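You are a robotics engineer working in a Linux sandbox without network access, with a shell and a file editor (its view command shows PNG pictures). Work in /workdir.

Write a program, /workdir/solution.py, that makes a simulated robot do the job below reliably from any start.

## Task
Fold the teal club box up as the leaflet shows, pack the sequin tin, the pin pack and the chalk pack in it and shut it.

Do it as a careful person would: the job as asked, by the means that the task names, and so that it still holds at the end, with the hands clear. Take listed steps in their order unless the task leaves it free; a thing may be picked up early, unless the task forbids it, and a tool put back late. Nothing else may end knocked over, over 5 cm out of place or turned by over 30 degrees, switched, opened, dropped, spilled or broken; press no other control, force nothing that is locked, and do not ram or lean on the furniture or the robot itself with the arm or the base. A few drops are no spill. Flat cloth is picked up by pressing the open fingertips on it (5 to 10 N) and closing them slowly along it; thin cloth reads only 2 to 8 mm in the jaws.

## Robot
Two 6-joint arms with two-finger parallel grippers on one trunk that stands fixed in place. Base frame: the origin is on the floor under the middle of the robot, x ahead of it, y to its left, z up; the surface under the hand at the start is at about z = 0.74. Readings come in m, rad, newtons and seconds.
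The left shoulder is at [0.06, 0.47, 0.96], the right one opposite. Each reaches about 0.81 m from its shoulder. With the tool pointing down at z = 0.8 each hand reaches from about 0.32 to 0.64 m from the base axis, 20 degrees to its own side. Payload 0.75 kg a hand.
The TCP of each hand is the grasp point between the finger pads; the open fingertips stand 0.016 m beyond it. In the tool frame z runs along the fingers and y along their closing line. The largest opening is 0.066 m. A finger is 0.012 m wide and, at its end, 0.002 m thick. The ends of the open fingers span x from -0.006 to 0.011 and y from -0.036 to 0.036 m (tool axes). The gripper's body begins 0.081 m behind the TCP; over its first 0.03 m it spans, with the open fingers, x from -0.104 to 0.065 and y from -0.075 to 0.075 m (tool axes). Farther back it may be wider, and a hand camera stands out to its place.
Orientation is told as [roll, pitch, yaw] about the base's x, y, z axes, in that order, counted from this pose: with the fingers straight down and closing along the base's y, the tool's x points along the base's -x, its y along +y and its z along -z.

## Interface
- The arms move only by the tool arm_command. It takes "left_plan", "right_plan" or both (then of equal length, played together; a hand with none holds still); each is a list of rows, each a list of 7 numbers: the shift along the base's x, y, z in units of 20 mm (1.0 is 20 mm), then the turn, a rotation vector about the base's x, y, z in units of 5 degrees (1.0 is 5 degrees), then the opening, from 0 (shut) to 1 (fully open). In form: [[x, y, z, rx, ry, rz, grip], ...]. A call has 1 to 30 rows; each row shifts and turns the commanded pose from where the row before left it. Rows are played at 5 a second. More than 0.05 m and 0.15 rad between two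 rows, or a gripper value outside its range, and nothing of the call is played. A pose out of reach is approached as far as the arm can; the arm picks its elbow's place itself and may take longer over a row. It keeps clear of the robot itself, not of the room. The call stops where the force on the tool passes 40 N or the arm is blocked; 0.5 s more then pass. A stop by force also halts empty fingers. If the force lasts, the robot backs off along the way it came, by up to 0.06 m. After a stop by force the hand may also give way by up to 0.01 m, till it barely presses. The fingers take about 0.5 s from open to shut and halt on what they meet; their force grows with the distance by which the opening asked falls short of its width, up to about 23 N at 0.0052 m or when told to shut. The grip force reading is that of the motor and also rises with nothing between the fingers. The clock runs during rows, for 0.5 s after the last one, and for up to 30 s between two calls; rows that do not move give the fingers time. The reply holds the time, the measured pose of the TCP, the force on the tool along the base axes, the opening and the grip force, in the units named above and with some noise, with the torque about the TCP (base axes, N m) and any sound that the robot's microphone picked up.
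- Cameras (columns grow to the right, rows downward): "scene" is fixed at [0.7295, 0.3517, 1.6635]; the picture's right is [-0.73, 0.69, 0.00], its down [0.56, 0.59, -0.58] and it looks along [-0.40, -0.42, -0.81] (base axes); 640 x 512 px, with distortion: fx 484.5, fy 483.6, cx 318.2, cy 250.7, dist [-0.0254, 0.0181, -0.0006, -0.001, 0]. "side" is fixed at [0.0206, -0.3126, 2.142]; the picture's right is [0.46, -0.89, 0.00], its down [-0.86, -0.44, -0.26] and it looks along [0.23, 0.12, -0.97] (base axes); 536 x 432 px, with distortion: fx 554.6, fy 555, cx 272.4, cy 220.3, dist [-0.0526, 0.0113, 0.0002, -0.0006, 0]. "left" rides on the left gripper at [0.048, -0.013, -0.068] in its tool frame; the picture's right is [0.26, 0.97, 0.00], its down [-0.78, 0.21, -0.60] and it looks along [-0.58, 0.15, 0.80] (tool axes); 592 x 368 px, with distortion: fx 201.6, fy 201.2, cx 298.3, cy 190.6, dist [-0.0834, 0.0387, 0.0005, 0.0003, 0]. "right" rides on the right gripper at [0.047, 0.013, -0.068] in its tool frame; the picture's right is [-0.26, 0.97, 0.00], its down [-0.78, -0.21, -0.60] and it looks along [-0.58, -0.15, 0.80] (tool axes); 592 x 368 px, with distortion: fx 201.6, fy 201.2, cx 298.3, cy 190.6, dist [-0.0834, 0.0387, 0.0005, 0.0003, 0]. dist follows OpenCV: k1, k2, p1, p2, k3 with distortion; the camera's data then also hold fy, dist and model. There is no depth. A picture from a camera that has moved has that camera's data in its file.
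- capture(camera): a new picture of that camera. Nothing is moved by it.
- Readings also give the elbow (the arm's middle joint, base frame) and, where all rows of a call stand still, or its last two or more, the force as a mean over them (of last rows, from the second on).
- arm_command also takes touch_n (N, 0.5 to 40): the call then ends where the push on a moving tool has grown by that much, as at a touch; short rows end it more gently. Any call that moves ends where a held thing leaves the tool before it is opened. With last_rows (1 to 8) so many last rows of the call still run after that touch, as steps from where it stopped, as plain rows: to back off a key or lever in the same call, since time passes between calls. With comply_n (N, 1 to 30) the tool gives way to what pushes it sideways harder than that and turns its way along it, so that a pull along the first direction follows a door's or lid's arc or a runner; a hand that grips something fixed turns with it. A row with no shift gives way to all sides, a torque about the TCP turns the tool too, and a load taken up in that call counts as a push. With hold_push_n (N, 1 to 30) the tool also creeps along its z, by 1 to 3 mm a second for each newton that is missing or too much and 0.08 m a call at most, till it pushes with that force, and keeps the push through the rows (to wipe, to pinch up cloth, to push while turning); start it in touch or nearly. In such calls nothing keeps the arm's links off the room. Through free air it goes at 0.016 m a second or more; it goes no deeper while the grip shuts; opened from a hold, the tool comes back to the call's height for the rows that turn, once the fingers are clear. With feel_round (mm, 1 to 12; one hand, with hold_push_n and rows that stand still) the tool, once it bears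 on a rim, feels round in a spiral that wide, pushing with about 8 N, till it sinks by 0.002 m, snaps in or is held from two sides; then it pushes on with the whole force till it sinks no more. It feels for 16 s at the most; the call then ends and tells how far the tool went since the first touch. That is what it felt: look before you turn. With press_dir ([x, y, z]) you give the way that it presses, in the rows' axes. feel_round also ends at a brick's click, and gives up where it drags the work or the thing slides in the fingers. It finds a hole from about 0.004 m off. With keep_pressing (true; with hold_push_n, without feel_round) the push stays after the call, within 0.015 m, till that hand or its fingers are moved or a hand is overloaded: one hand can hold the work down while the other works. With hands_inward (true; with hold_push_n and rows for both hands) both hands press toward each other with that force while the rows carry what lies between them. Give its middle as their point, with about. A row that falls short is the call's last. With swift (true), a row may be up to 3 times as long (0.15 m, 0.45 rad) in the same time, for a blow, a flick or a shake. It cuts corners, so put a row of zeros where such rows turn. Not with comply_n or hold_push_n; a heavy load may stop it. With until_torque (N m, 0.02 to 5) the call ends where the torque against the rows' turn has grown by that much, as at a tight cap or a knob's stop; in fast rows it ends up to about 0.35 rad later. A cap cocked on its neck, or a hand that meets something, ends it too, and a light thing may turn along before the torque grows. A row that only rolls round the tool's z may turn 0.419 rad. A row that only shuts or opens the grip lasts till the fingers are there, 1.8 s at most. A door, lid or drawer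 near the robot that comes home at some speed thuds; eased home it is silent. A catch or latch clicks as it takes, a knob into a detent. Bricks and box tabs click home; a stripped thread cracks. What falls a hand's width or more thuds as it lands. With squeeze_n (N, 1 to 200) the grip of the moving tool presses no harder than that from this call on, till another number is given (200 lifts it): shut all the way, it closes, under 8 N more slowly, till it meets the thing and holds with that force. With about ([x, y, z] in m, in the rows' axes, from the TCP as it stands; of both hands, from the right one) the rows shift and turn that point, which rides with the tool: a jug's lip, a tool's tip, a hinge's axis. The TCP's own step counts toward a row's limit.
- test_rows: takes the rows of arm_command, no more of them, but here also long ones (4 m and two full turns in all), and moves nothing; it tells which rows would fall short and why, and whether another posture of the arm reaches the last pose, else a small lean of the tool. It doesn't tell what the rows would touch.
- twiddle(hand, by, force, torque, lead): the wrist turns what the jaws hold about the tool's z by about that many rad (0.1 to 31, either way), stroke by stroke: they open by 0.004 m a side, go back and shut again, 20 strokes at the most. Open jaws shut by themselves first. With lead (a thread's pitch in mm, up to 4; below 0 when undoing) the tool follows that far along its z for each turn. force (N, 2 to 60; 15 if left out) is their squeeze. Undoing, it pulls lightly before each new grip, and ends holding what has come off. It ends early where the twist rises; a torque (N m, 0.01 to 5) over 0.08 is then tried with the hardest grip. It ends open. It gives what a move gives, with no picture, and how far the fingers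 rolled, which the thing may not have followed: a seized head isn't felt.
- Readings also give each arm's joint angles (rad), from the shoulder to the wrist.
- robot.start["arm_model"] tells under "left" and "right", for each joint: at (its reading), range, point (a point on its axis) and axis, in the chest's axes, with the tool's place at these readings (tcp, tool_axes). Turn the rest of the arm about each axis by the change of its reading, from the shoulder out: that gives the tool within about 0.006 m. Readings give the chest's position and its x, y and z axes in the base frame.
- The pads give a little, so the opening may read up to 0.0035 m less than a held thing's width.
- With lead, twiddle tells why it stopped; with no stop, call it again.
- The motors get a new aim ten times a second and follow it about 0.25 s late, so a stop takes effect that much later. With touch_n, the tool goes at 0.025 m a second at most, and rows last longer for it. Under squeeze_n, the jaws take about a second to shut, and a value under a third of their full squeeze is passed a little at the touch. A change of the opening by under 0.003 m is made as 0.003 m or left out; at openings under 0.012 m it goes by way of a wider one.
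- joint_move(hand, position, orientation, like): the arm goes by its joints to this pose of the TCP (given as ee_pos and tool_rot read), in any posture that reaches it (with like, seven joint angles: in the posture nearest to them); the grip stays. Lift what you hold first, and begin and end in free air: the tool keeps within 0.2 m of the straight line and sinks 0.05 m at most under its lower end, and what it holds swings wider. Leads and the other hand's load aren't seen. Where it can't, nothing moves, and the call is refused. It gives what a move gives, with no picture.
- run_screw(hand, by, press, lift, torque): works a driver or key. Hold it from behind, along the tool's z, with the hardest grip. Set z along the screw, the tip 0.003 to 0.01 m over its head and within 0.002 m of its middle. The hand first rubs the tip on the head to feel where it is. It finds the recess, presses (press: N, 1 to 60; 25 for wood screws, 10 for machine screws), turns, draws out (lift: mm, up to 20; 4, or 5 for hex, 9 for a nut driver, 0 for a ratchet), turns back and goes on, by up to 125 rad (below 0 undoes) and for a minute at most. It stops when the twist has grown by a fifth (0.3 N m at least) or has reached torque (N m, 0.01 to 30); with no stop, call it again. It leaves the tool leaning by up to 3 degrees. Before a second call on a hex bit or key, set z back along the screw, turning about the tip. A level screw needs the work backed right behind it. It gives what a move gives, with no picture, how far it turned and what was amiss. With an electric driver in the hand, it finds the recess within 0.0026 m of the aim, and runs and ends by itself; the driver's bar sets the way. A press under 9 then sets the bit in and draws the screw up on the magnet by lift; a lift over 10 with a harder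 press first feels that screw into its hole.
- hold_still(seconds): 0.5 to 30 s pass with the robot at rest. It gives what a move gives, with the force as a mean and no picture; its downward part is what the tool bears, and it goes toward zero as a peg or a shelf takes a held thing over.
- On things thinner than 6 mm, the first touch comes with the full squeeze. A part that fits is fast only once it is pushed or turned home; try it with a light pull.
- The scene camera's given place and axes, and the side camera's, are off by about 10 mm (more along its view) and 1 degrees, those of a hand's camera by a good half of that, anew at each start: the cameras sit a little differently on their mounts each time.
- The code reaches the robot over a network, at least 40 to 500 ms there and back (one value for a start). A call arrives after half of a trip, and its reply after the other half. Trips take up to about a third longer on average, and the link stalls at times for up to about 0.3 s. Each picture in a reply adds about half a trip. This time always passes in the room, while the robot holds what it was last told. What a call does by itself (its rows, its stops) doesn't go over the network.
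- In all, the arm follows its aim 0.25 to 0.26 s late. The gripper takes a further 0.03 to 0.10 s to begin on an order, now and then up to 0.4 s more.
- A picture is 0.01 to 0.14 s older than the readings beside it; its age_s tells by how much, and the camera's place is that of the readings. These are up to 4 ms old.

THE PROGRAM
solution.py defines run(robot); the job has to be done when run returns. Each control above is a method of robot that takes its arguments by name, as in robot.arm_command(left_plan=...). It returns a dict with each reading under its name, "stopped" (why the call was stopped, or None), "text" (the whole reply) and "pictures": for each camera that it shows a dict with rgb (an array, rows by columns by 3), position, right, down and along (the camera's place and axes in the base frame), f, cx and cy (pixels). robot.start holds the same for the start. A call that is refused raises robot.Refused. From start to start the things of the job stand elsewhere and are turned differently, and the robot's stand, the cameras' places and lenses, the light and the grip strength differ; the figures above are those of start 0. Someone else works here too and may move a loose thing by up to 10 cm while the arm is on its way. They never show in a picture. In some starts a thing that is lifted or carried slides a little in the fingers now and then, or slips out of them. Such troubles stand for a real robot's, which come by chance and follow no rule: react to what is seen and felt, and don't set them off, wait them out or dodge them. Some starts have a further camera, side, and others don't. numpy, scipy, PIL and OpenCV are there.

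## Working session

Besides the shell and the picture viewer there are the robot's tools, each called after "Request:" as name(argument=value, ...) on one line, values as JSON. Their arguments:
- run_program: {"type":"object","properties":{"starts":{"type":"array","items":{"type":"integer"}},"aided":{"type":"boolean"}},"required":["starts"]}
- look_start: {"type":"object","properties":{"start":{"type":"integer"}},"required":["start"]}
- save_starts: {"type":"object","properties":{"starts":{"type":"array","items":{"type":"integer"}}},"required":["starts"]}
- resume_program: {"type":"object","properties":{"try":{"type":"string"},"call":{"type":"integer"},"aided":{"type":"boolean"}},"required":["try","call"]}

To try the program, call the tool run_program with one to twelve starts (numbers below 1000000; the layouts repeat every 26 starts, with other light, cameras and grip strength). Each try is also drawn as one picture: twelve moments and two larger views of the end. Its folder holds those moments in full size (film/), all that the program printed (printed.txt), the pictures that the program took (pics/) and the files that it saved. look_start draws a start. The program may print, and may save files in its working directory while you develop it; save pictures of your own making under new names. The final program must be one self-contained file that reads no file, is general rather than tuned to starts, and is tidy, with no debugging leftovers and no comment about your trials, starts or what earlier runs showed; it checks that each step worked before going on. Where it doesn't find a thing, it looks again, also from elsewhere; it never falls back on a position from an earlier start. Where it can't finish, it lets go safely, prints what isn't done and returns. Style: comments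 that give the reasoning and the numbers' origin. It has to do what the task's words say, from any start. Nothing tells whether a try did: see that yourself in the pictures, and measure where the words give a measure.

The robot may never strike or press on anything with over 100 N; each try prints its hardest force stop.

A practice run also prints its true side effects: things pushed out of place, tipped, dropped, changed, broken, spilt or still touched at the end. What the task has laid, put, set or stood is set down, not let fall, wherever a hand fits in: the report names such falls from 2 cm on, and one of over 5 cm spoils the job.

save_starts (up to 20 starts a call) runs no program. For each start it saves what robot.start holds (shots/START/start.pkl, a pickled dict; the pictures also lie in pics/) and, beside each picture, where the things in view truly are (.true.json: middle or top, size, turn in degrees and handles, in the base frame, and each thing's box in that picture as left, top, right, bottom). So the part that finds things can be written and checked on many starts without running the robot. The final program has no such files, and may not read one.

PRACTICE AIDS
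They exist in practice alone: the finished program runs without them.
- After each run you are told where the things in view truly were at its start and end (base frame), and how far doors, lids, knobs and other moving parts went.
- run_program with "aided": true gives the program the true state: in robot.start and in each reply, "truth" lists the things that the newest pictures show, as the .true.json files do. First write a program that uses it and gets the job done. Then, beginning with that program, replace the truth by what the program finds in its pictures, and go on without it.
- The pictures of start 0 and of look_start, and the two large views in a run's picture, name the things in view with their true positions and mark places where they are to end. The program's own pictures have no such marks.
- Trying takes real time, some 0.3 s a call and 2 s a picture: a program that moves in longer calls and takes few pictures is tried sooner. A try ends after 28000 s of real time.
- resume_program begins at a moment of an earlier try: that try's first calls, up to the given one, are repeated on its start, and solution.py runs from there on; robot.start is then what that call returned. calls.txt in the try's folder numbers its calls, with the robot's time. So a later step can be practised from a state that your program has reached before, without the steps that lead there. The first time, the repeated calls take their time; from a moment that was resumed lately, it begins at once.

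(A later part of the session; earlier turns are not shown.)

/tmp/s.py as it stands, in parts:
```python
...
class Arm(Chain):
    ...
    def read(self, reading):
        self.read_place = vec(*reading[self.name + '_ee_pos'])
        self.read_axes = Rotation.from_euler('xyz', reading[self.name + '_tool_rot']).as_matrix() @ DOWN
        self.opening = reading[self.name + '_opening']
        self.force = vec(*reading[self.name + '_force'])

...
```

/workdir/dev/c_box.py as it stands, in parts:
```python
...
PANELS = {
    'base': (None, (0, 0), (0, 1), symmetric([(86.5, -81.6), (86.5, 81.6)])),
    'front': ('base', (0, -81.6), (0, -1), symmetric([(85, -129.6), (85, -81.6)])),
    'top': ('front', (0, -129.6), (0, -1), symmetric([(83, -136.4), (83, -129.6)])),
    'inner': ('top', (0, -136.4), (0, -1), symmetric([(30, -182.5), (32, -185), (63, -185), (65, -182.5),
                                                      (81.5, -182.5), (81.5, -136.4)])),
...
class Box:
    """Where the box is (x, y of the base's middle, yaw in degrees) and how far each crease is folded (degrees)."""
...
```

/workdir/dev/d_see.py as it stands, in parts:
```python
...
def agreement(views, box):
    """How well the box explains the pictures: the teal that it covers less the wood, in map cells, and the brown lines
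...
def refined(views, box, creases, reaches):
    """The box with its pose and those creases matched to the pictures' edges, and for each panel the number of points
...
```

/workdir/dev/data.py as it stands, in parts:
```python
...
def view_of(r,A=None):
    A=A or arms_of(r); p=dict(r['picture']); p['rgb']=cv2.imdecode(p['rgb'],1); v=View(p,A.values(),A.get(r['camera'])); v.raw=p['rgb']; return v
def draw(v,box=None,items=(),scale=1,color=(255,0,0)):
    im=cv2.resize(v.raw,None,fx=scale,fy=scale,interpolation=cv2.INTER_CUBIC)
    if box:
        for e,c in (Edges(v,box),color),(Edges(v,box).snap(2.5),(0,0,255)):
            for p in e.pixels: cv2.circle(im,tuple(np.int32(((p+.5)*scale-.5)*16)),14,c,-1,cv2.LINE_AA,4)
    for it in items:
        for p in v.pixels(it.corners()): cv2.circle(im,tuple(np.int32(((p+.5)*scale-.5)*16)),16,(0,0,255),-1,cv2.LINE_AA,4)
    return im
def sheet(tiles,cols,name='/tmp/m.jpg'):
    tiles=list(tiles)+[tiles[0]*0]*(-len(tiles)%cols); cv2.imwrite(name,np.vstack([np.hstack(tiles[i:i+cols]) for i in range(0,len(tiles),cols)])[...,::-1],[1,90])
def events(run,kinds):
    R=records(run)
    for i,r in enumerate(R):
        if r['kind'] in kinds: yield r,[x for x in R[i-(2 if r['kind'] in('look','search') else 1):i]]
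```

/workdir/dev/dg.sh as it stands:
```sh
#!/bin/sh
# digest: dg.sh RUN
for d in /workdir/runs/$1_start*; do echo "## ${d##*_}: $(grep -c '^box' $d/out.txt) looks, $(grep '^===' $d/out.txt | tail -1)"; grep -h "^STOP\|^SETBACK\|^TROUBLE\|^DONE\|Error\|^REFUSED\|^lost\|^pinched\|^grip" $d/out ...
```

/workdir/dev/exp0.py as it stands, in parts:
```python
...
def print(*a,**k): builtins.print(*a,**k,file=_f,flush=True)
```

```bash
cd /workdir/dev; ./dg.sh 083 90; for s in 1053 1055 1058; do echo "#### $s"; sed -n '/mark wings/,$p' ../runs/083_start$s/out.txt | grep -v "^fit\|^item\|^confirm\|^hold" | cut -c1-170; done
```

```text
## start1041: 32 looks, === mark packed call 563 1401s
 grip chalk pack 35.5 7.4 142s l; SETBACK the fingertip slipped over the edge; pinched 16.8 872s r; pinched 8.3 874s r; SETBACK the fingertip slipped over the edge; grip sequin tin 48.4 8.8 1290s r; grip pin pack 41.3 6.6 1330s r; grip chalk pack 35.5 7.7 1372s l; DONE cpu 109.7 wall 2264.19;
## start1043: 38 looks, === mark packed call 684 1662s
 grip chalk pack 35.5 8.4 147s l; STOP call 299 stopped in row 12 (right hand): the held thing left the tool; the commanded; pinched 19.2 765s r; pinched 18.2 767s r; pinched 15.7 769s r; pinched 11.5 771s r; pinched 8.3 868s r; grip sequin tin 49.0 7.7 1532s r; grip pin pack 41.0 7.4 1572s r; grip chalk pack 35.5 8.0 1630s l; DONE cpu 171.45 wall 2915.28;
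## start1044: 30 looks, === mark packed call 549 1552s
 grip chalk pack 35.6 7.0 158s l; pinched 8.0 948s l; grip sequin tin 48.8 8.3 1390s r; grip pin pack 41.2 7.3 1449s r; grip chalk pack 35.6 8.3 1514s l; DONE cpu 95.28 wall 2491.53;
## start1046: 30 looks, === mark packed call 532 1493s
 grip chalk pack 35.6 6.9 163s l; pinched 8.2 958s r; grip sequin tin 48.8 8.1 1346s r; grip pin pack 41.1 7.1 1400s r; grip chalk pack 35.5 7.2 1458s l; DONE cpu 104.25 wall 2362.36;
## start1052: 29 looks, === mark packed call 532 1600s
 STOP call 1 ['left hand out of reach, approached as far as the arm can: row 1 (row 1: the; grip chalk pack 35.5 7.0 188s l; pinched 14.4 1027s r; pinched 8.1 1029s r; grip sequin tin 48.8 7.8 1442s r; grip pin pack 41.1 7.4 1508s r; grip chalk pack 35.5 6.4 1560s l; DONE cpu 113.96 wall 2610.25;
## start1053: 32 looks, === mark wings call 465 1358s
 grip chalk pack 35.4 7.9 170s l; STOP call 68 stopped in row 10 (left hand): the held thing left the tool; the commanded po; SETBACK the left hand was stopped; grip chalk pack 35.4 7.9 213s l; STOP call 332 stopped in row 20 (left hand): the force on the tool passed its limit at 50; SETBACK the right hand was stopped; pinched 21.1 1126s r; pinched 18.1 1128s r; pinched 8.4 1131s r; TROUBLE the lid does not come off the table;
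## start1054: 28 looks, === mark packed call 501 1257s
 grip chalk pack 35.6 8.8 132s l; pinched 19.6 781s r; pinched 8.1 783s r; grip sequin tin 48.7 8.2 1136s r; grip pin pack 41.2 6.8 1176s r; grip chalk pack 35.3 8.3 1225s l; DONE cpu 94.84 wall 2062.59;
## start1055: 26 looks, === mark wings call 385 1073s
 grip chalk pack 35.4 7.2 152s l; pinched 22.5 838s r; pinched 21.6 840s r; pinched 8.5 842s r; TROUBLE the lid does not come off the table;
## start1056: 32 looks, === mark packed call 568 1496s
 grip chalk pack 35.6 7.0 168s l; SETBACK the fingertip slipped over the edge; pinched 21.3 922s r; pinched 19.6 924s r; pinched 8.4 926s r; SETBACK the fingertip slipped over the edge; grip sequin tin 49.0 7.2 1362s r; grip pin pack 41.2 7.5 1415s r; grip chalk pack 35.6 6.7 1466s l; DONE cpu 110.58 wall 2483.06;
## start1057: 37 looks, === mark packed call 650 1833s
 grip chalk pack 35.4 8.1 146s l; SETBACK the fingertip slipped over the edge; STOP call 338 stopped in row 20 (left hand): the force on the tool passed its limit at 40; SETBACK the right hand was stopped; pinched 17.3 1118s r; pinched 8.2 1120s r; SETBACK the fingertip slipped over the edge; grip sequin tin 0.0 0.0 1640s r; SETBACK the sequin tin is not gripped across its width; grip sequin tin 49.0 9.0 1691s r; grip pin pack 41.1 7.6 1743s r; grip chalk pack 35.4 8.0 1795s l; DONE cpu 147.69 wall 3062.72;
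## start1058: 28 looks, === mark wings call 418 1204s
 grip chalk pack 35.3 9.1 196s l; SETBACK the fingertip slipped over the edge; pinched 8.3 967s r; TROUBLE the lid does not come off the table;
## start1059: 30 looks, === mark packed call 540 1472s
 grip pin pack 41.2 6.7 154s r; pinched 19.5 832s l; pinched 8.1 835s l; grip sequin tin 48.4 7.8 1278s r; grip pin pack 41.2 6.8 1335s r; grip chalk pack 0.0 11.9 1410s l; SETBACK the chalk pack is not gripped across its width; grip chalk pack 35.7 7.6 1438s l; DONE cpu 110.93 wall 2473.98;
#### 1053
=== mark wings call 465 1358s
pair 9 881 1.89 left 0.89 1.0 60.9
tilt 1392s l tip -82.9 140.2 108.6 | miss -0.6 0.1 -3.5 | F -2 2 -5 | 50.1 6.2 92.9 93.9
box c481 1405s q83 420 -135 6.1 (2 2 0.8) back 0/18 lid 22/-1
pair 9 885 1.94 left 0.94 1.0 60.89
tilt 1435s l tip -82.7 143.7 104.3 | miss -0.9 4.6 -7.8 | F -2 6 -6 | 59.8 -5.9 93.6 93.9
box c496 1449s q81 421 -135 5.6 (2 2 0.5) back 0/23 lid 29/-1 flap 60/68
pair 9 881 1.92 left 0.92 1.0 60.93
tilt 1481s l tip -82.7 141.2 102.3 | miss -1.3 2.8 -9.8 | F -2 4 -8 | 62.0 -7.3 93.3 93.9
box c511 1495s q80 421 -136 5.4 (2 1 0.6) back 0/24 lid 31/-1 flap 48/68 lfe 79/90
pair 9 870 1.91 left 0.91 1.0 60.96
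tilt 1526s l tip -82.4 140.8 100.3 | miss -0.4 3.4 -11.7 | F -0 3 -9 | 61.6 -7.8 93.4 93.9
box c526 1539s q84 423 -136 5.1 (2 0 0.4) back 0/24 lid 33/-1 flap 40/68 lfe 81/90
pair 9 874 1.9 left 0.9 1.0 69.09
tilt 1570s l tip -82.3 140.6 100.1 | miss -0.8 4.9 -12.0 | F -1 4 -9 | 59.5 -9.5 93.1 93.9 | box 421.2 -134.6 4.2 0.0
box c542 1584s q78 424 -136 4.9 (3 -1 0.5) back 0/24 lid 35/-1 flap 33/68 rfe 82/90 rbe 91/98
pair 11 868 1.88 left 0.88 1.0 60.98
tilt 1619s l tip -82.2 139.1 100.1 | miss -1.6 3.9 -11.9 | F -0 3 -11 | 59.6 -10.2 93.3 93.8
box c558 1634s q80 425 -134 4.8 (3 -1 0.6) back 0/24 lid 35/-1 flap 32/68 rfe 82/90 rbe 92/98
pair 11 867 1.91 left 0.91 1.0 61.02
tilt 1671s l tip -82.3 138.7 98.9 | miss -1.0 3.6 -13.1 | F -2 4 -11 | 59.9 -10.4 93.1 93.8
box c574 1685s q80 427 -132 4.9 (2 -0 0.5) back 0/24 lid 36/-1 flap 30/68 rfe 82/90
TROUBLE the lid does not come off the table
#### 1055
=== mark wings call 385 1073s
pair 10 892 1.89 left 0.89 1.0 60.93
tilt 1108s l tip -77.4 136.7 111.3 | miss 1.1 -0.6 -0.9 | F -0 3 -4 | 49.1 6.8 92.7 92.4
box c403 1122s q76 422 -130 6.4 (5 -2 -0.0) back 0/18 lid 23/-1 flap 83/67 lw 84/91
pair 14 895 2.0 left 1.0 1.0 60.88
tilt 1155s l tip -77.7 141.1 104.5 | miss -0.0 4.8 -7.6 | F -1 3 -6 | 57.4 -3.8 93.4 92.4
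box c419 1168s q75 424 -130 5.8 (6 -2 -0.3) back 0/21 lid 28/-1 flap 53/67
pair 10 916 2.0 left 1.0 1.0 58.48
tilt 1202s l tip -77.5 139.4 104.1 | miss -1.2 3.5 -8.0 | F -2 3 -9 | 57.1 -5.6 93.3 92.4
box c437 1215s q74 424 -133 5.7 (6 -4 0.1) back 0/21 lid 30/-1 flap 44/67 lfe 83/90
pair 9 892 1.95 left 0.95 1.0 51.6
tilt 1249s l tip -77.4 135.1 102.5 | miss -1.0 3.7 -9.5 | F -1 3 -9 | 59.3 -5.8 93.3 92.4 | box 418.0 -126.6 5.6 0.0
box c452 1263s q77 424 -130 5.8 (6 -4 0.2) back 0/22 lid 33/-1 flap 37/67 lfe 83/90
pair 12 900 2.0 left 1.0 1.0 51.58
tilt 1297s l tip -77.4 134.2 101.1 | miss -0.4 2.8 -10.9 | F -2 2 -9 | 59.2 -6.6 93.4 92.4 | box 418.6 -124.6 5.5 0.0
box c468 1312s q76 425 -129 5.9 (6 -4 0.3) back 0/22 lid 33/-1 flap 35/67 rfe 81/90
pair 12 897 2.0 left 1.0 1.0 51.54
tilt 1348s l tip -77.2 132.9 101.6 | miss -0.3 2.0 -10.5 | F -1 2 -10 | 58.2 -7.8 93.4 92.3 | box 419.0 -122.8 5.4 0.0
box c486 1362s q74 425 -127 5.9 (6 -4 0.3) top 87/81 back 0/22 lid 33/-1 flap 35/67 rfe 80/90
pair 12 899 2.0 left 1.0 1.0 51.69
tilt 1399s l tip -76.6 134.1 102.0 | miss 0.5 2.2 -10.0 | F -1 3 -10 | 57.5 -8.3 93.6 92.3
box c504 1413s q73 426 -126 5.9 (6 -4 0.5) top 88/81 back 0/23 lid 34/-1 flap 34/67 rfe 80/90
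TROUBLE the lid does not come off the table
#### 1058
=== mark wings call 418 1204s
pair 10 890 1.89 left 0.89 1.0 60.95
tilt 1236s l tip -78.1 139.7 110.4 | miss 0.1 1.0 -1.8 | F -0 4 -3 | 49.6 6.6 93.3 91.9
box c433 1251s q79 421 -131 5.7 (5 1 -0.0) back 0/18 lid 22/-1 flap 76/69 rbe 87/90
pair 10 899 2.0 left 1.0 1.0 51.81
tilt 1281s l tip -78.8 141.7 105.4 | miss -1.5 3.8 -6.7 | F -2 5 -5 | 59.8 -4.8 93.6 91.9
box c448 1295s q81 422 -133 5.4 (6 -1 0.1) back 0/23 lid 30/-1 flap 56/69 lfe 83/90
pair 9 887 1.97 left 0.97 1.0 51.88
tilt 1327s l tip -79.3 139.4 101.1 | miss -1.3 4.2 -10.9 | F -0 3 -9 | 60.3 -6.2 93.5 91.9
box c463 1340s q80 424 -132 4.8 (6 -0 0.2) back 0/23 lid 31/-1 flap 57/69 lfe 82/90
pair 10 895 1.99 left 0.99 1.0 52.27
tilt 1371s l tip -79.3 139.4 102.3 | miss -2.0 3.3 -9.8 | F -1 3 -10 | 61.0 -6.0 93.5 91.8
box c478 1385s q79 424 -131 4.3 (6 -0 0.1) back 0/23 lid 31/-1 flap 51/69 lfe 82/90
pair 10 903 2.0 left 1.0 1.0 58.5
tilt 1415s l tip -78.9 139.3 101.6 | miss -2.4 2.7 -10.5 | F -1 3 -9 | 60.8 -6.7 93.3 91.8
box c493 1428s q79 426 -130 4.0 (7 -0 0.0) back 0/24 lid 32/-1 flap 49/69 lfe 83/90
pair 10 903 2.0 left 1.0 1.0 58.51
tilt 1458s l tip -79.3 138.8 101.3 | miss -2.1 2.9 -10.8 | F -1 2 -10 | 60.2 -7.5 93.6 91.8 | box 419.8 -129.2 3.3 0.0
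box c509 1475s q84 422 -129 3.5 (2 0 0.3) back 0/24 lid 32/-1 flap 48/69 rw 87/92 lfe 81/90
pair 11 848 2.0 left 1.0 1.0 61.31
tilt 1508s l tip -78.8 140.8 101.5 | miss -0.1 3.8 -10.6 | F -1 2 -9 | 60.3 -6.7 92.8 91.8 | box 420.6 -127.3 3.9 0.0
box c527 1526s q84 424 -128 3.9 (3 -0 0.2) back 0/24 lid 32/-1 flap 47/69 lfe 82/90
TROUBLE the lid does not come off the table
```

```bash
cd /workdir/dev; cat f_watch.py; cat d_see.py
```

```text
# ---------------------------------------------------------------- looking

SIGHT = unit(vec(-.22, 0, 1))       # in tool axes, the middle of what a hand's camera sees beyond the fingertips


class Watcher(Hands):

    def __init__(self, robot):
        super().__init__(robot)
        self.wood, self.sought_from = np.zeros(MAP_SHAPE, bool), []
        self.seen = None        # the box as it was last seen
        self.doubted = None     # the box as it was believed to be when a picture last seemed to contradict that

    def view(self, camera):
        reply = self.robot.capture(camera=camera)
        keep(self, reply, camera)
        return View(reply['pictures'][camera], self.arms.values(), self.arms.get(camera))

    def fixed_views(self):
        return [self.view(camera) for camera in ('scene', 'side') if camera in self.robot.start['pictures']]

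    def view_from(self, arm, posture):
        self.go(arm, posture, FULL_OPENING)
        return self.view(arm.name)

    def outlooks(self, arm, targets, distances, tilts):
        """Easy postures in free air from which the hand's camera looks at one of the targets."""
        lines = [-UP] + [leaning(level(heading), tilt) for tilt in tilts for heading in range(0, 360, 30)]
        turns = np.array([tool_axes(line, level(roll)) for line in lines for roll in range(0, 360, 30)])
        axes = turns @ tool_axes(SIGHT, vec(0, 1, 0)).T
        q = np.concatenate([arm.solve(target - turns[..., 2] * distance - axes @ arm.camera[0], axes)
                            for target in targets for distance in distances])
        q = q[(joint_room(q) > .25) & (np.abs(q[:, 3]) < 1.2) & (np.abs(q[:, 5]) < 2.2)]
        return q[self.clearance(arm, Path(q, FULL_OPENING)) > .05]

    def varied_views(self, arm, targets, count):
        """Pictures of the targets from postures that are as unlike each other as can be."""
        q, chosen, weights = self.outlooks(arm, targets, [.29], [28]), [self.home(arm)], vec(2, 2, 2, 1, 1.5, .6)
        for _ in range(min(count, len(q))):
            chosen.append(q[cdist(q * weights, chosen * weights).min(1).argmax()])
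        return [self.view_from(arm, posture) for posture in sorted(chosen[1:], key=lambda posture: posture[5])]

    def face(self, arm, points, unlike=(), distances=(.24, .30, .36)):
        """Takes a hand to where its camera shows the most of the points, and large, and returns the camera's place.
        It keeps to its own side, and away from the places in unlike."""
        middle = (points.min(0) + points.max(0)) / 2
        q = np.r_[self.outlooks(arm, [middle], distances, (20, 35, 50)), [self.home(arm)]]
        place, axes = arm.pose(q)
        place = place + axes @ arm.camera[0]
        rays = unit(points - place[:, None]) @ axes
        x, y, z = np.moveaxis(rays @ arm.camera[1], -1, 0)
        fingers = (arm.balls(q[0], FULL_OPENING)[FINGERS] - place[0]) @ axes[0]
        hidden = (rays @ fingers.T > np.sqrt(np.sum(fingers ** 2, 1) - (BALL_RADII[FINGERS] + .004) ** 2)).any(-1)
        # The picture reaches 1.45 to the sides and 0.9 up and down (tangents).
        shown = (np.abs(x) < 1.35 * z) & (np.abs(y) < .83 * z) & ~hidden
        merit = shown.mean(1) ** 2 * np.sqrt(np.abs(place - middle)[:, 2]) / norm(place - middle, axis=1)
        merit -= .03 * norm(q - arm.q, axis=1) + 8 * np.maximum(.09 - place[:, 1] * -arm.mirror[1] - middle[1] * arm.mirror[1], 0)
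        for other in unlike:
            merit -= 8 * np.maximum(.16 - norm(place - other, axis=1), 0)
        self.go(arm, q[merit.argmax()], FULL_OPENING)
        return place[merit.argmax()]

    def look(self, expected={}, arms=None):
        """Finds the box and its creases anew from two pictures, or from more if they don't agree with one another."""
        arms = arms or sorted(self.arms.values(), key=lambda arm: norm(arm.tip() - self.box.middle))
        self.let_go(*arms)
        places, box = [], self.box
        for turn in 12, 45, 180:
            # The base and the panels that were worked on count most.
            points = np.concatenate([box.changed(expected).corners(name) for name in [*PANELS, *['base', *expected] * 3]])
            views = []
            for arm in arms:
                places.append(self.face(arm, points, places[-2:]))
                views += [self.view(arm.name)] * (arms[0] is arms[1])
            views = views or [self.view(arm.name) for arm in arms]
            box, share = recognise(self.past_items(views), box, possible_outcomes(expected, self.seen), turn)
            looked(self, box, share, expected)
            if share > .62:
                self.box = self.seen = box
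                return self.notice(views)
        raise Trouble('the box is not to be recognised')

    def past_items(self, views):
        for view, item in product(views, self.items.values()):
            view.ignore(item.corners())
        return views

    def confirm(self, arm):
        """Makes sure, just before a hand touches the box, that it is still where it was seen. If a good look has found it
        unmoved since the last alarm, then the next one is false as well: some panel's angle is a little off."""
        view = self.view(arm.name)
        if arm.load is not None:
            view.ignore(arm.point(arm.q, arm.load))
        wrong = Edges(*self.past_items([view]), self.box).contradicted()
        log('confirm', wrong.sum(), len(wrong))
        if wrong.sum() > len(wrong) * .3 + 4:
            if self.doubted and norm(self.doubted.middle - self.box.middle) < .008:
                self.doubted = None
            else:
                self.doubted = self.box
                raise Trouble('the box has been moved')

    def notice(self, views):
        """Takes note of the items and the bare wood in the pictures. An item that is missing at its place is forgotten."""
        for name in SIZES:
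            fit, item = max((spot(view, name, self.box) for view in views), key=lambda match: match[0])
            known = self.items.get(name)
            if fit > (.3 if known and item and known.offset(item) < .015 else .38):
                self.items[name] = item
                noticed(self, item, fit)
            elif known and any(view.shows(known.top_rim(), self.box) for view in views):
                log('lost', name, fit)
                del self.items[name]
        self.note_wood(views)

    def note_wood(self, views):
        for view in views:
            self.wood |= (view.laid_flat(view.wooden) > .5) & view.resolves(MAP_POINTS)

    def search(self, name):
        """The item as last seen. If it isn't known, each hand looks over its half of the table, then at whatever looks
        like it to the fixed cameras, and then patch by patch at what it has not yet had in view."""
        half = np.array(list(product(steps(.22, .62, .08), steps(-.64, 0, .08), [TABLE + .02])))
        unseen = {arm: (half * arm.mirror)[half[:, 1] * arm.mirror[1] < .5] for arm in self.arms.values()}
        for attempt, arm in product(range(7), self.arms.values()):
            if name in self.items:
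                break
            self.let_go()
            area = unseen[arm]
            if attempt in (1, 6):
                self.park()
                fit, guess = max((spot(view, name, self.box) for view in self.fixed_views()), key=lambda match: match[0])
                area = guess.corners() if fit > .15 and guess.pose[1] * arm.mirror[1] < .05 else []
            elif attempt and len(area):
                near = cdist(area, area) < .17
                patch = near[near.sum(1).argmax()]
                area, unseen[arm] = area[patch], area[~patch]
            if len(area):
                self.sought_from.append(self.face(arm, area, self.sought_from[-4:], (.24, .30, .36, .42)))
                view = self.view(arm.name)
                self.notice([view])
                self.park(arm)
                unseen[arm] = unseen[arm][[not view.shows(point + square(1, .03).reshape(-1, 2) @ np.eye(2, 3), self.box)
                                           for point in unseen[arm]]]
        if name not in self.items:
            raise Trouble(f'the {name} was not found')
        return self.items[name]

    def bare(self, spots, item):
        """Which spots have nothing but wood, or this item, within 45 mm. Specks of up to 6 mm are the pictures' grain."""
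        wood = cv2.medianBlur(np.uint8(self.wood | (item.distance(MAP_POINTS) < .015)), 3)
        room = cv2.distanceTransform(wood, cv2.DIST_L2, 5) * CELL
        return map_coordinates(room, ((spots[:, :2] - MAP_CORNER) / CELL).T, order=0) > .045

    def survey(self):
        """Finds the flat blank, roughly with the fixed cameras, and then calibrates both arms on it. If it has been moved
        meanwhile, the pictures don't belong together."""
        def roughly():
            self.park()
            return locate(self.fixed_views(), Box({'x': .42, 'y': -.05, 'yaw': 0}), range(-180, 180, 5))

        for _ in range(3):
            blank, views = roughly(), []
            log('rough', blank.pose * [1e3, 1e3, 1])
            for arm in self.arms.values():
                views += self.varied_views(arm, [blank.at('base', 0, y) for y in (-70, 60, 190)], 8)
                self.park(arm)
            if norm(roughly().at('lid', 0, 130) - blank.at('lid', 0, 130)) < .018:
                self.box = calibrate(views, blank)
            if self.box:
                self.note_wood(views)
                return self.look()
        raise Trouble('the flat box was not found')


# ---------------------------------------------------------------- seeing

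# Pictures are laid flat on a map of the table top: rows along x, columns along y.
CELL, MAP_CORNER, MAP_SHAPE = .002, vec(.05, -.76), (400, 700)
MAP_POINTS = np.dstack([np.moveaxis(np.indices(MAP_SHAPE), 0, -1) * CELL + MAP_CORNER, np.full(MAP_SHAPE, TABLE)])
TEAL = .15      # (green - red) / (green + red) is about 0.4 on the card, lit or shaded, and below 0 on the wood
LINE = 20       # by so much at least a cut rim is redder than the card beside it
WOOD = vec(1.18, 1, .74)    # the table's red, green and blue to an average camera; the colour limits hold for that one


class View:
    """A picture and where it was taken from."""

    def __init__(self, picture, arms, carrier=None):
        self.focus, self.centre = vec(picture['f'], picture.get('fy', picture['f'])), vec(picture['cx'], picture['cy'])
        self.lens = vec(*picture.get('dist', [0] * 5))
        self.place, self.axes, self.carrier = vec(*picture['position']), camera_axes(picture), carrier
        if carrier:
            tool = self.axes @ carrier.camera[1].T
            self.reading = carrier.solve(self.place - tool @ carrier.camera[0], tool)
            self.correct(carrier.zero, carrier.mount)
        self.rgb = self.balanced(cv2.GaussianBlur(np.float32(picture['rgb']), (0, 0), .6))
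        red, green, blue = np.moveaxis(self.rgb, -1, 0)
        self.redness, self.teal = red - green, (green - red) / (green + red + 20)
        self.hsv, self.free = cv2.cvtColor(self.rgb, cv2.COLOR_RGB2HSV), self.past(arms)
        # 1 on the card, -1 on wood (yellowish, or burnt out), and 0 on whatever else may be hiding the card.
        wood = ((red - blue) / (red + blue + 20) > .13) | (red > 200)
        self.evidence = np.float32(np.where(self.teal > TEAL, 1, -1. * wood * self.free))
        # A cut rim is a thin brown line with teal on both sides.
        disc = cv2.getStructuringElement(cv2.MORPH_ELLIPSE, (9, 9))
        self.lines = cv2.morphologyEx(red, cv2.MORPH_TOPHAT, disc) * (cv2.morphologyEx(self.teal, cv2.MORPH_CLOSE, disc) > TEAL)

    def balanced(self, rgb):
        """The picture without the camera's colour cast, as measured on the table. Burnt-out parts stay as they are."""
        spots = self.pixels(MAP_POINTS[100:270:4, 80:560:4].reshape(-1, 3)).T[::-1]
        colours = np.array([map_coordinates(layer, spots, order=0) for layer in np.moveaxis(rgb, -1, 0)]).T
        wood = colours[(colours[:, 0] > colours[:, 2] * 1.1) & (colours[:, 1] > 70) & (colours.max(1) < 245)]
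        if len(wood) < 200:
            return rgb
        gains = np.float32(WOOD / np.median(wood / wood[:, 1:2], axis=0))
        return np.where(rgb.max(-1, keepdims=True) < 250, np.minimum(rgb * gains, 255), rgb)

    def ignore(self, corners):
        """Leaves out the part of the picture that a thing with these corners covers."""
        if ((corners - self.place) @ self.axes[:, 2]).min() > .01:
            cover = cv2.fillConvexPoly(np.zeros_like(self.free), cv2.convexHull(np.int32(self.pixels(corners))), 1)
            for layer in self.free, self.evidence, self.lines:
                layer[cv2.dilate(cover, np.ones((5, 5))) > 0] = 0

    def correct(self, zero, mount):
        """Places a hand's camera by these errors of the joint readings and of its mount."""
        place, axes = self.carrier.pose(self.reading + zero)
        self.place = place + axes @ (self.carrier.camera[0] + mount[:3])
        self.axes = axes @ spin(mount[3:]) @ self.carrier.camera[1]

    def pixels(self, points):
        """Column and row of the points; what is behind the camera or far outside its view lands off the picture."""
        local = (points - self.place) @ self.axes
        x, y = np.moveaxis(local[..., :2] / np.maximum(local[..., 2:], 1e-6), -1, 0)
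        k1, k2, p1, p2, k3 = self.lens
        r2 = np.minimum(x * x + y * y, 2 * np.sum((self.centre / self.focus) ** 2))
        scale = 1 + r2 * (k1 + r2 * (k2 + r2 * k3)) + 2 * np.clip(p1 * y + p2 * x, -.01, .01)
        return np.clip(np.stack([x * scale + p2 * r2, y * scale + p1 * r2], -1) * self.focus + self.centre, -9e3, 9e3)

    def past(self, arms):
        """Which pixels look past the arms. The balls are widened, since they don't cover every corner."""
        height, width = self.teal.shape
        grid = np.float32(np.indices((height // 4, width // 4))[::-1].reshape(2, -1).T * 4 + 1.5)
        matrix = np.r_[np.c_[np.diag(self.focus), self.centre], [[0, 0, 1]]]
        rays = unit(np.c_[cv2.undistortPoints(grid[:, None], matrix, self.lens)[:, 0], np.ones(len(grid))]) @ self.axes.T
        hidden = np.zeros(len(grid), bool)
        for arm in arms:
            own = arm is self.carrier
            balls, radii = arm.balls(arm.q, arm.opening) - self.place, BALL_RADII + (.003 if own else .02)
            counts = FINGERS if own else norm(balls, axis=1) > radii
            hidden |= (rays @ balls[counts].T > np.sqrt(np.maximum(np.sum(balls ** 2, 1) - radii ** 2, 0))[counts]).any(1)
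        return cv2.resize(np.uint8(~hidden).reshape(height // 4, -1), (width, height), interpolation=cv2.INTER_NEAREST)

    def resolves(self, points):
        """Which points of the table are seen closely enough to tell an item: 10 mm make 3 pixels or more on them."""
        rays = points - self.place
        return self.focus[0] * -rays[..., 2] / np.sum(rays ** 2, -1) > 300

    def shows(self, points, box):
< truncated lines 262-303 >
..."
    for number, (name, outline) in enumerate(OUTLINES.items()):
        creases = [panel[1:3] for other, panel in PANELS.items() if name in (other, panel[0]) and other != 'base']
        for first, last in zip(outline, np.roll(outline, -1, 0)):
            count = int(norm(last - first) / .005)
            for share in (np.arange(count) + .5) / count:
                point, along = first + (last - first) * share, unit(last - first)
                cut = all(abs((point / MM - spot) @ away) > 3 for spot, away in creases)
                yield *point, 0, along[1], -along[0], 0, cut, number


RIMS = np.array(list(rim_samples()))
RIM_PANELS = RIMS[:, 7].astype(int)


class Edges:
    """Points on the box's rims that a view shows, each with the direction across the rim in the picture.
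    Those of the outline have the table behind them; the others are cut rims in front of another panel."""

    def __init__(self, view, box):
        self.view, self.panels, self.local = view, RIM_PANELS, RIMS[:, :3]
        axes = box.stacks[0][RIM_PANELS]
        points, out, normal = self.points(box), (axes @ RIMS[:, 3:6, None])[..., 0], axes[..., 2]
        rays = unit(points - view.place)
        across = unit(np.cross(np.cross(out, normal), rays))
        across *= np.where(np.sum(across * out, 1) > 0, 1, -1)[:, None]
        face, facing = np.sign(np.sum(across * normal, 1)) * CARD / 2, -np.sum(rays * out, 1) * RIMS[:, 6]
        near, far, within = box.depth(view.place, np.concatenate(
            [points + normal * face[:, None] + across * gap * MM for gap in (.6, 5, -6)])).reshape(3, -1)
        self.outline = np.isinf(near) & np.isinf(far)
        # The teal ends short of the outline where a brown cut face is turned to the camera.
        self.local = self.local + UP * (face * self.outline * np.where(facing > 0, -1, 1))[:, None]
        points = self.points(box)
        self.pixels = view.pixels(points)
        self.millimetre = view.pixels(points + across * MM) - self.pixels
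        self.across = unit(self.millimetre)
        free = map_coordinates(view.free, self.pixels.T[::-1], order=0) > 0
        self.keep(free & (within < 9) & (self.outline | (facing > .4) & (np.minimum(near, far) > 1.02) & (far < 9)))

    def points(self, box):
        axes, shifts = (stack[self.panels] for stack in box.stacks)
        return (axes @ self.local[..., None])[..., 0] + shifts

    def keep(self, which):
        for field in 'panels', 'local', 'outline', 'pixels', 'millimetre', 'across':
            setattr(self, field, getattr(self, field)[which])

    def profiles(self, layer, offsets):
        spots = self.pixels[:, None] + self.across[:, None] * offsets[:, None]
        return map_coordinates(layer, np.moveaxis(spots, -1, 0)[::-1], order=1, cval=np.nan)

    def snap(self, reach):
        """Moves each point onto the picture's edge within so many pixels and drops those that find none."""
        offsets = np.arange(-reach - 2, reach + 2.1, .5)
        teal, red, lines = (self.profiles(layer, offsets) for layer in (self.view.teal, self.view.redness, self.view.lines))
        step = (red[:, 6:-2] - red[:, 2:-6]) / (np.ptp(red, axis=1)[:, None] + 10) * (teal[:, :-8] > TEAL) * (teal[:, 8:] < .03)
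        strength = np.nan_to_num(np.where(self.outline[:, None], step / .2, lines[:, 4:-4] / LINE))
        strength *= np.exp(-.5 * (offsets[4:-4] / reach) ** 2)
        first = strength.argmax(1)
        weights = np.where(self.outline[:, None], np.diff(red), lines[:, 1:] + lines[:, :-1])
        weights = np.take_along_axis(np.nan_to_num(weights), first[:, None] + np.arange(1, 7), 1) ** 2 + 1e-9
        self.pixels = self.pixels + self.across * (offsets[first] + weights @ np.arange(.75, 3.5, .5) / weights.sum(1))[:, None]
        self.sought = self.panels
        self.keep(strength.max(1) > 1)
        return self

    def contradicted(self):
        """For each point of the outline, whether there is teal 6 mm outside it, or wood inside it for more than a rim's width."""
        outside, inside, deeper = (map_coordinates(self.view.evidence, (self.pixels + self.millimetre * gap).T[::-1], order=0)
                                   for gap in (6, -6, -12))
        return ((outside > 0) | (inside < 0) & (deeper < 0))[self.outline]

    def misses(self, box):
        return np.sum((self.view.pixels(self.points(box)) - self.pixels) * self.across, 1)


def adjusted(misses, first, doubt, tolerance, usual=None):
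    """The values that best do away with the misses (pixels), none too far from the usual by the measure of its doubt.
    A miss of more than the tolerance counts less and less."""
    usual, values = first if usual is None else usual, np.array(first, float)
    for _ in range(4):
        miss = misses(values)
        slopes = np.column_stack([(misses(values + nudge) - miss) * 1e3 for nudge in np.diag(doubt) * 1e-3])
        # Neighbouring points share their errors, so each counts as if it were good to 1.5 pixels only.
        weighted = slopes.T / (1 + (miss / tolerance) ** 2) / 1.5 ** 2
        values -= doubt * np.linalg.solve(weighted @ slopes + np.eye(len(doubt)), weighted @ miss + (values - usual) / doubt)
    return values


# The readings' errors (standard deviations): the six joints, then the place and the turn of the hand's camera.
ARM_DOUBT = np.r_[rad([.9, .4, .4, 2.6, 2, 2.6]), [.004] * 3, [rad(.5)] * 3]
POSE, POSE_DOUBT = ('x', 'y', 'yaw'), vec(.03, .03, 8)


def calibrate(views, box):
    """Finds both arms' errors and the flat blank's pose from many pictures of its outline."""
    arms, matches = list({view.carrier: 0 for view in views}), []

    def misses(values, matches):
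        blank = box.changed(dict(zip(POSE, values)))
        for edges in matches:
            edges.view.correct(*values[3:].reshape(-1, 2, 6)[arms.index(edges.view.carrier)])
        return np.concatenate([edges.misses(blank) for edges in matches])

    usual, doubt = np.r_[box.pose, np.zeros(12 * len(arms))], np.r_[POSE_DOUBT, np.tile(ARM_DOUBT, len(arms))]
    for view in views:
        # Each picture is first matched on its own, so that no wrong match can lead the others astray.
        values = np.r_[locate([view], box, box.pose[2] + steps(-12, 12, 3)).pose, usual[3:]]
        for reach in 16, 10, 6, 3:
            edges = Edges(view, box.changed(dict(zip(POSE, values)))).snap(reach)
            values = adjusted(lambda values: misses(values, [edges]), values, doubt, reach / 4, usual)
        close = np.sum(np.abs(misses(values, [edges])) < .7)
        log('view', view.carrier.name, len(edges.sought), len(edges.panels), close)
        if close > max(40, len(edges.sought) * .5):
            matches.append(edges)
    values = usual
    for tolerance in 8, 2:
        values = adjusted(lambda values: misses(values, matches), values, doubt, tolerance, usual)
    for reach in 4, 2.5:
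        for view in views:
            view.correct(*values[3:].reshape(-1, 2, 6)[arms.index(view.carrier)])
        matches = [Edges(view, box.changed(dict(zip(POSE, values)))).snap(reach) for view in views]
        values = adjusted(lambda values: misses(values, matches), values, doubt, reach / 4, usual)
    good = [edges.view.carrier for edges in matches
            if np.sum(np.abs(misses(values, [edges])) < 1) > max(40, len(edges.sought) * .5)]
    log('calibrated', [(len(e.sought), int(np.sum(np.abs(misses(values, [e])) < 1))) for e in matches], np.median(np.abs(misses(values, matches))))
    if min(map(good.count, arms)) < 5:
        return None
    for arm, (zero, mount) in zip(arms, values[3:].reshape(-1, 2, 6)):
        arm.goal, arm.zero, arm.mount = Path(arm.goal.q + zero - arm.zero, arm.goal.opening), zero, mount
    return box.changed(dict(zip(POSE, values)))


def agreement(views, box):
    """How well the box explains the pictures: the teal that it covers less the wood, in map cells, and the brown lines
    under its cut rims."""
    total = 0
    for view in views:
        edges = Edges(view, box)
        edges.keep(~edges.outline)
        lines = np.nan_to_num(edges.profiles(view.lines, vec(-1, 0, 1))).max(1)
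        total += cv2.mean(view.flat_evidence * view.shadow(box.solids()))[0] * np.prod(MAP_SHAPE)
        total += 12 * np.sum(np.minimum(lines / LINE / 2, 1) - .4)
    return total


def refined(views, box, creases, reaches):
    """The box with its pose and those creases matched to the pictures' edges, and for each panel the number of points
    that should be seen and of those that are."""
    keys = [*POSE, *creases]
    values = usual = vec(*(box.state[key] for key in keys))
    doubt = np.r_[POSE_DOUBT, [5.] * len(creases)]

    def misses(values):
        trial = box.changed(dict(zip(keys, values)))
        return np.concatenate([edges.misses(trial) for edges in matches])

    for reach in reaches:
        matches = [Edges(view, box).snap(reach) for view in views]
        values = adjusted(misses, values, doubt, reach / 3, usual)
        box = box.changed(dict(zip(keys, values)))
    sought, found = (np.concatenate([getattr(edges, field) for edges in matches]) for field in ('sought', 'panels'))
    return box, *(np.bincount(panels, minlength=len(PANELS)) for panels in (sought, found[np.abs(misses(values)) < 1.5]))


SPRUNG = {'front': 52, 'top': 52, 'inner': 54}      # the rolled front wall, where its tabs have not held it
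# Creases in a row make up for one another's errors, so they are also tried together.
TOGETHER = {'inner': [{'front': front, 'top': share, 'inner': share} for front, share in product(range(0, 91, 10), repeat=2)],
            'lid': [{'back': back, 'lid': lid} for back, lid in product(range(0, 91, 10), repeat=2)]}


def recognise(views, box, outcomes, turn=12):
    """Finds the box anew, and tells which share of its rims is where it should be. The outcomes are the crease angles that
    the last work may have left. Every angle is tried for those creases and for any whose panel doesn't match; the others
    are only refined, or left lying flat."""
    def merit(changes):
        # A panel that is seen edge-on hides well in front of other card, so an unlikely angle needs strong evidence.
        offs = vec(*(min(abs(angle - guess.state[crease]) for guess in guesses) for crease, angle in changes.items()))
        return agreement(views, box.changed(changes)) - np.sum(np.minimum(offs, 20) + 3 * np.maximum(offs - 25, 0))

    guesses = [box] + [box.changed(outcome) for outcome in outcomes if outcome]
    box = max((locate(views, guess, box.pose[2] + steps(-turn, turn, 3)) for guess in guesses),
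              key=lambda guess: agreement(views, guess))
    loose = set().union(*outcomes)
    for attempt in range(3):
        box, *_ = refined(views, box, [], (6, 4))
        for crease, trials in TOGETHER.items():
            if crease in loose and (attempt or crease == 'lid'):
                box = box.changed(max([{name: box.state[name] for name in trials[0]}, *trials], key=merit))
        for crease in sorted(loose, key=list(PANELS).index):
            box = box.changed(max([{crease: angle} for angle in (box.state[crease], *steps(*RANGES[crease], 4))], key=merit))
        box, sought, found = refined(views, box, [name for name in PANELS if box.state[name]], (5, 3, 2.5))
        box = box.changed({name: np.clip(box.state[name], *RANGES[name]) * (abs(box.state[name]) > 3) for name in PANELS})
        poor = [name for name, lacking in zip(PANELS, found < sought * .6 - 5) if lacking]
        loose = {name for panel in poor for name in (panel, PANELS[panel][0])} - {'base', None}
        log('fit', found.sum(), sought.sum(), {n: (f, s) for n, f, s in zip(PANELS, found.tolist(), sought.tolist()) if n in poor})
        if not loose:
            break
    return box, found.sum() / max(sought.sum(), 100)


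def possible_outcomes(expected, earlier):
    """What a piece of work may have left: the expected angles, the earlier ones, or one of its known mishaps."""
    outcomes = [expected, {crease: earlier.state[crease] for crease in expected}]
    if 'inner' in expected:
        outcomes.append(expected | SPRUNG)
    if min(expected.values(), default=0) < 0:
        # The ears of a side wall that has gone a little too far are left bent well outward.
        outcomes.append({crease: -40 if angle < 0 else angle for crease, angle in expected.items()})
    return outcomes


# Each item's top has a white label in a coloured frame. Measured from pictures: the sizes of both (mm), the frame's
# range of hue (degrees, counted on past 360), and its least saturation as a multiple of the wood's.
LOOKS = {'sequin tin': ((35, 26), (30, 13), (240, 318), .38), 'pin pack': ((62, 42), (53, 21), (35, 66), 1.38),
         'chalk pack': ((70, 36), (59, 20), (318, 376), .38)}
REACHABLE = (MAP_POINTS[..., 0] < .66) & (MAP_POINTS[..., 1] < .56)


def square(half, cell):
    """The x, y of a square grid's points."""
    return np.moveaxis(np.mgrid[-half:half + 1, -half:half + 1], 0, -1) * cell


def pattern(name, yaw, cell):
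    """Weights that sum to 1 over an item's coloured frame and to -0.5 both over its label and round it."""
    frame, label = (vec(*size) * MM for size in LOOKS[name][:2])
    local = np.abs(square(round(.048 / cell), cell) @ about(2, rad(yaw))[:2, :2])
    wide, frame, label = (np.clip((size / 2 - local).min(-1) / cell + .5, 0, 1) for size in (frame + .016, frame, label))
    return np.float32(sum(weight * part / part.sum() for weight, part in ((1, frame - label), (-.5, label), (-.5, wide - frame))))


def best_match(name, coloured, points, yaws, where=1):
    """How well, where and how turned an item's pattern best fits a map of its colour, which was taken at the points."""
    fits = np.array([cv2.filter2D(coloured, -1, pattern(name, yaw, norm(points[0, 1] - points[0, 0]))) * where for yaw in yaws])
    turn, row, column = np.unravel_index(fits.argmax(), fits.shape)
    return fits.max(), (*points[row, column, :2], yaws[turn])


def spot(view, name, box):
    """How well the best match for an item in a picture fits (1 at most), and the item there."""
    (low, high), pale = LOOKS[name][2:]
    hue, saturation, brightness = np.moveaxis(view.hsv, -1, 0)
    wood = np.median(np.r_[saturation[view.wooden], [.4] * 2000])
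    coloured = np.float32(((hue - low) % 360 < high - low) & (saturation > pale * wood) & (brightness > 75))
    height = SIZES[name][2] * MM
    flat = view.laid_flat(coloured, height)
    if flat.sum() < 30:
        return 0, None
    _, (x, y, yaw) = best_match(name, flat, MAP_POINTS, steps(0, 165, 15), REACHABLE & view.resolves(MAP_POINTS))
    floor = TABLE + CARD * (box.distance(vec(x, y, TABLE + CARD)) < .002)
    points = np.dstack([square(60, MM) + (x, y), np.full((121, 121), floor + height)])
    flat = cv2.remap(coloured, np.float32(view.pixels(points)), None, cv2.INTER_LINEAR)
    fit, pose = best_match(name, flat, points, yaw + steps(-14, 14, 1), np.abs(square(60, 1)).max(-1) < 12)
    return fit, Item(name, pose, floor)
```

```bash
cd /workdir/dev; cat reg.py data.py; sed -n '/def shows/,/def rim_samples/p' d_see.py; du -sh ../runs/083*/views.pkl | head -3; df -h /workdir | tail -1; nproc
```

```text
exec(open('/workdir/dev/data.py').read())
import glob,multiprocessing as mp
cv2.setNumThreads(1)
def log(*a,**k): pass
def one(run):
    out=[]; prev=None; BAD={(run,n) for run,n,s,d in pickle.load(open('/tmp/reg_a.pkl','rb')) if any(abs(v[0]-v[1])>(20 if k in('top','inner') else 14) for k,v in d.items())}
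    for r,vs in events(run,['look']):
        if any(x['kind']!='view' for x in vs): continue
        earlier,prev=prev,Box(r['found']|{n:v for n,v in r['true'].items() if n in PANELS and abs(v-r['found'][n])>25})
        if (run,vs[0]['n']) not in BAD and (vs[0]['n']+int(run[-3:]))%int(os.environ.get('EVERY',1)): continue
        V=[view_of(x) for x in vs]
        for v in V:
            for n,(p,f) in vs[-1]['items'].items(): v.ignore(Item(n,p,f).corners())
        seen={t['name'].replace('teal club box ','') for x in vs for t in x['truth'] or []}
        tr={n:r['true'][n] for n in NAMES if NAMES[n] in seen}
        before=dict(r['before']); e=dict(r['expected'])
        if os.environ.get('CLEAN'):
            before|={n:v for n,v in tr.items() if n not in e and abs(before[n]-v)>25}
        B,s=recognise(V,Box(before),possible_outcomes(e,earlier))
        out.append((run,vs[0]['n'],s,{n:(round(B.state[n]),round(v),round(r['found'][n]),round(before[n]),e.get(n)) for n,v in tr.items()}))
    return out
if __name__=='__main__':
    runs=[os.path.basename(d) for g in sys.argv[2:] for d in sorted(glob.glob('/workdir/runs/%s*'%g))]
    with mp.Pool(int(os.environ.get('J',4))) as p: R=sum(p.map(one,runs,1),[])
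    pickle.dump(R,open('/tmp/reg_%s.pkl'%sys.argv[1],'wb'))
    bad=[(run,n,k,v) for run,n,s,d in R for k,v in d.items() if abs(v[0]-v[1])>(20 if k in('top','inner') else 14)]
    print(len(R),'looks',len(bad),'bad; low share',sum(s<.62 for _,_,s,_ in R))
    last=None
    for run,n,k,v in bad:
        if (run,k)!=last: print(run[:3],run[-3:],n,short(k),v,end='; ')
        last=(run,k)
exec(open('/workdir/dev/off.py').read())
def records(run):
    out=[]
    with open('/workdir/runs/%s/views.pkl'%run,'rb') as f:
        while True:
            try: out.append(pickle.load(f))
            except EOFError: return out
def arms_of(r):
    A={}
    for n,d in r['arms'].items(): A[n]=Arm.__new__(Arm); vars(A[n]).update(d)
    return A
def view_of(r,A=None):
    A=A or arms_of(r); p=dict(r['picture']); p['rgb']=cv2.imdecode(p['rgb'],1); v=View(p,A.values(),A.get(r['camera'])); v.raw=p['rgb']; return v
def draw(v,box=None,items=(),scale=1,color=(255,0,0)):
    im=cv2.resize(v.raw,None,fx=scale,fy=scale,interpolation=cv2.INTER_CUBIC)
    if box:
        for e,c in (Edges(v,box),color),(Edges(v,box).snap(2.5),(0,0,255)):
            for p in e.pixels: cv2.circle(im,tuple(np.int32(((p+.5)*scale-.5)*16)),14,c,-1,cv2.LINE_AA,4)
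    for it in items:
        for p in v.pixels(it.corners()): cv2.circle(im,tuple(np.int32(((p+.5)*scale-.5)*16)),16,(0,0,255),-1,cv2.LINE_AA,4)
    return im
def sheet(tiles,cols,name='/tmp/m.jpg'):
    tiles=list(tiles)+[tiles[0]*0]*(-len(tiles)%cols); cv2.imwrite(name,np.vstack([np.hstack(tiles[i:i+cols]) for i in range(0,len(tiles),cols)])[...,::-1],[1,90])
def events(run,kinds):
    R=records(run)
    for i,r in enumerate(R):
        if r['kind'] in kinds: yield r,[x for x in R[i-(2 if r['kind'] in('look','search') else 1):i]]
    def shows(self, points, box):
        """Whether all the points are seen, closely and past everything that is known of."""
        return (map_coordinates(self.free, self.pixels(points).T[::-1], order=0).all() and self.resolves(points).all()
                and box.depth(self.place, points).min() > 1)

    @cached_property
    def wooden(self):
        return cv2.inRange(self.hsv, (22, .17, 60), (55, .6, 256)) > 0

    @cached_property
    def flat_evidence(self):
        return self.laid_flat(self.evidence)

    def laid_flat(self, layer, height=0.):
        return cv2.remap(np.float32(layer), np.float32(self.pixels(MAP_POINTS + UP * height)), None, cv2.INTER_LINEAR)

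    def shadow(self, solids, shrink=1):
        """The part of the map that the solids (each a set of corners) cover as seen from here."""
        cover = np.zeros(np.array(MAP_SHAPE) // shrink, np.uint8)
        for corners in solids:
            rays = corners - self.place
            spots = self.place[:2] + rays[:, :2] * (self.place[2] - TABLE) / np.maximum(-rays[:, 2:], .02)
            cells = ((spots - MAP_CORNER) / CELL - (shrink - 1) / 2) / shrink
            cv2.fillConvexPoly(cover, cv2.convexHull(np.int32(cells[:, ::-1] * 16)), 1, shift=4)
        return cover


def locate(views, box, yaws):
    """The box turned to one of the yaws and shifted to where its outline best covers the teal in the pictures."""
    shrink, reach, best = 3, 50, (-np.inf, box)
    maps = [np.pad(cv2.blur(view.flat_evidence, (3, 3))[1::shrink, 1::shrink], reach) for view in views]
    for yaw in yaws:
        turned = box.changed({'yaw': yaw})
        fits = sum(cv2.matchTemplate(flat, np.float32(view.shadow(turned.solids(), shrink)), cv2.TM_CCORR)
                   for view, flat in zip(views, maps))
        if fits.max() > best[0]:
            x, y = box.pose[:2] + (np.array(np.unravel_index(fits.argmax(), fits.shape)) - reach) * CELL * shrink
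            best = fits.max(), turned.changed({'x': x, 'y': y})
    return best[1]


def rim_samples():
56M	../runs/083_start1041/views.pkl
76M	../runs/083_start1043/views.pkl
50M	../runs/083_start1044/views.pkl
/dev/vda        252G  9.0G   73G  12% /
2
```

```bash
cd /workdir/dev; cat > v19.py <<'E'
exec(open('/workdir/dev/data.py').read())
def log(*a,**k): pass
tiles=[]
for s in (1053,1055,1058,1041,1044):
    run='083_start%d'%s
    for r,vs in events(run,['look']):
        if r['expected'].get('back')==14: break
    V=[view_of(x) for x in vs]
    T=Box(r['found']|{k:r['true'][k] for k in PANELS if k!='base'})
    F=Box(r['found'])
    for nm,B in ('found',F),('true',T),('exp',Box(r['before'])):
        B,*_=refined(V,B,[],(6,4)); a0=agreement(V,B)
        B,so,fo=refined(V,B,[n for n in PANELS if B.state[n] or n in('back','lid')],(5,3,2.5))
        print(s,nm,round(a0),round(agreement(V,B)),fo.sum(),so.sum(),{k:round(B.state[k]) for k in('back','lid','flap')})
        if s==1053 and nm!='exp': tiles+=[draw(v,B,scale=1.5) for v in V]
sheet(tiles,2)
E
python3 v19.py
```

```text
1053 found 37376 37370 472 540 {'back': 12, 'lid': 7, 'flap': 69}
1053 true 36971 37139 530 567 {'back': 20, 'lid': -3, 'flap': 67}
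1053 exp 36859 37163 531 568 {'back': 19, 'lid': -2, 'flap': 67}
1055 found 36079 36169 451 602 {'back': 8, 'lid': 14, 'flap': 86}
1055 true 35908 35994 463 557 {'back': 20, 'lid': -3, 'flap': 65}
1055 exp 35536 35963 457 574 {'back': 19, 'lid': -1, 'flap': 64}
1058 found 37734 37756 501 599 {'back': 12, 'lid': 7, 'flap': 80}
1058 true 37459 37678 539 599 {'back': 20, 'lid': -4, 'flap': 68}
1058 exp 37386 37640 516 599 {'back': 19, 'lid': -3, 'flap': 68}
1041 found 37643 37600 513 561 {'back': 22, 'lid': -4, 'flap': 66}
1041 true 37449 37589 513 561 {'back': 22, 'lid': -5, 'flap': 67}
1041 exp 37561 37590 481 528 {'back': 21, 'lid': -3, 'flap': 66}
1044 found 37334 37344 515 648 {'back': 19, 'lid': -1, 'flap': 67}
1044 true 37178 37454 467 579 {'back': 18, 'lid': 1, 'flap': 70}
1044 exp 37007 37319 518 649 {'back': 19, 'lid': -1, 'flap': 67}
```

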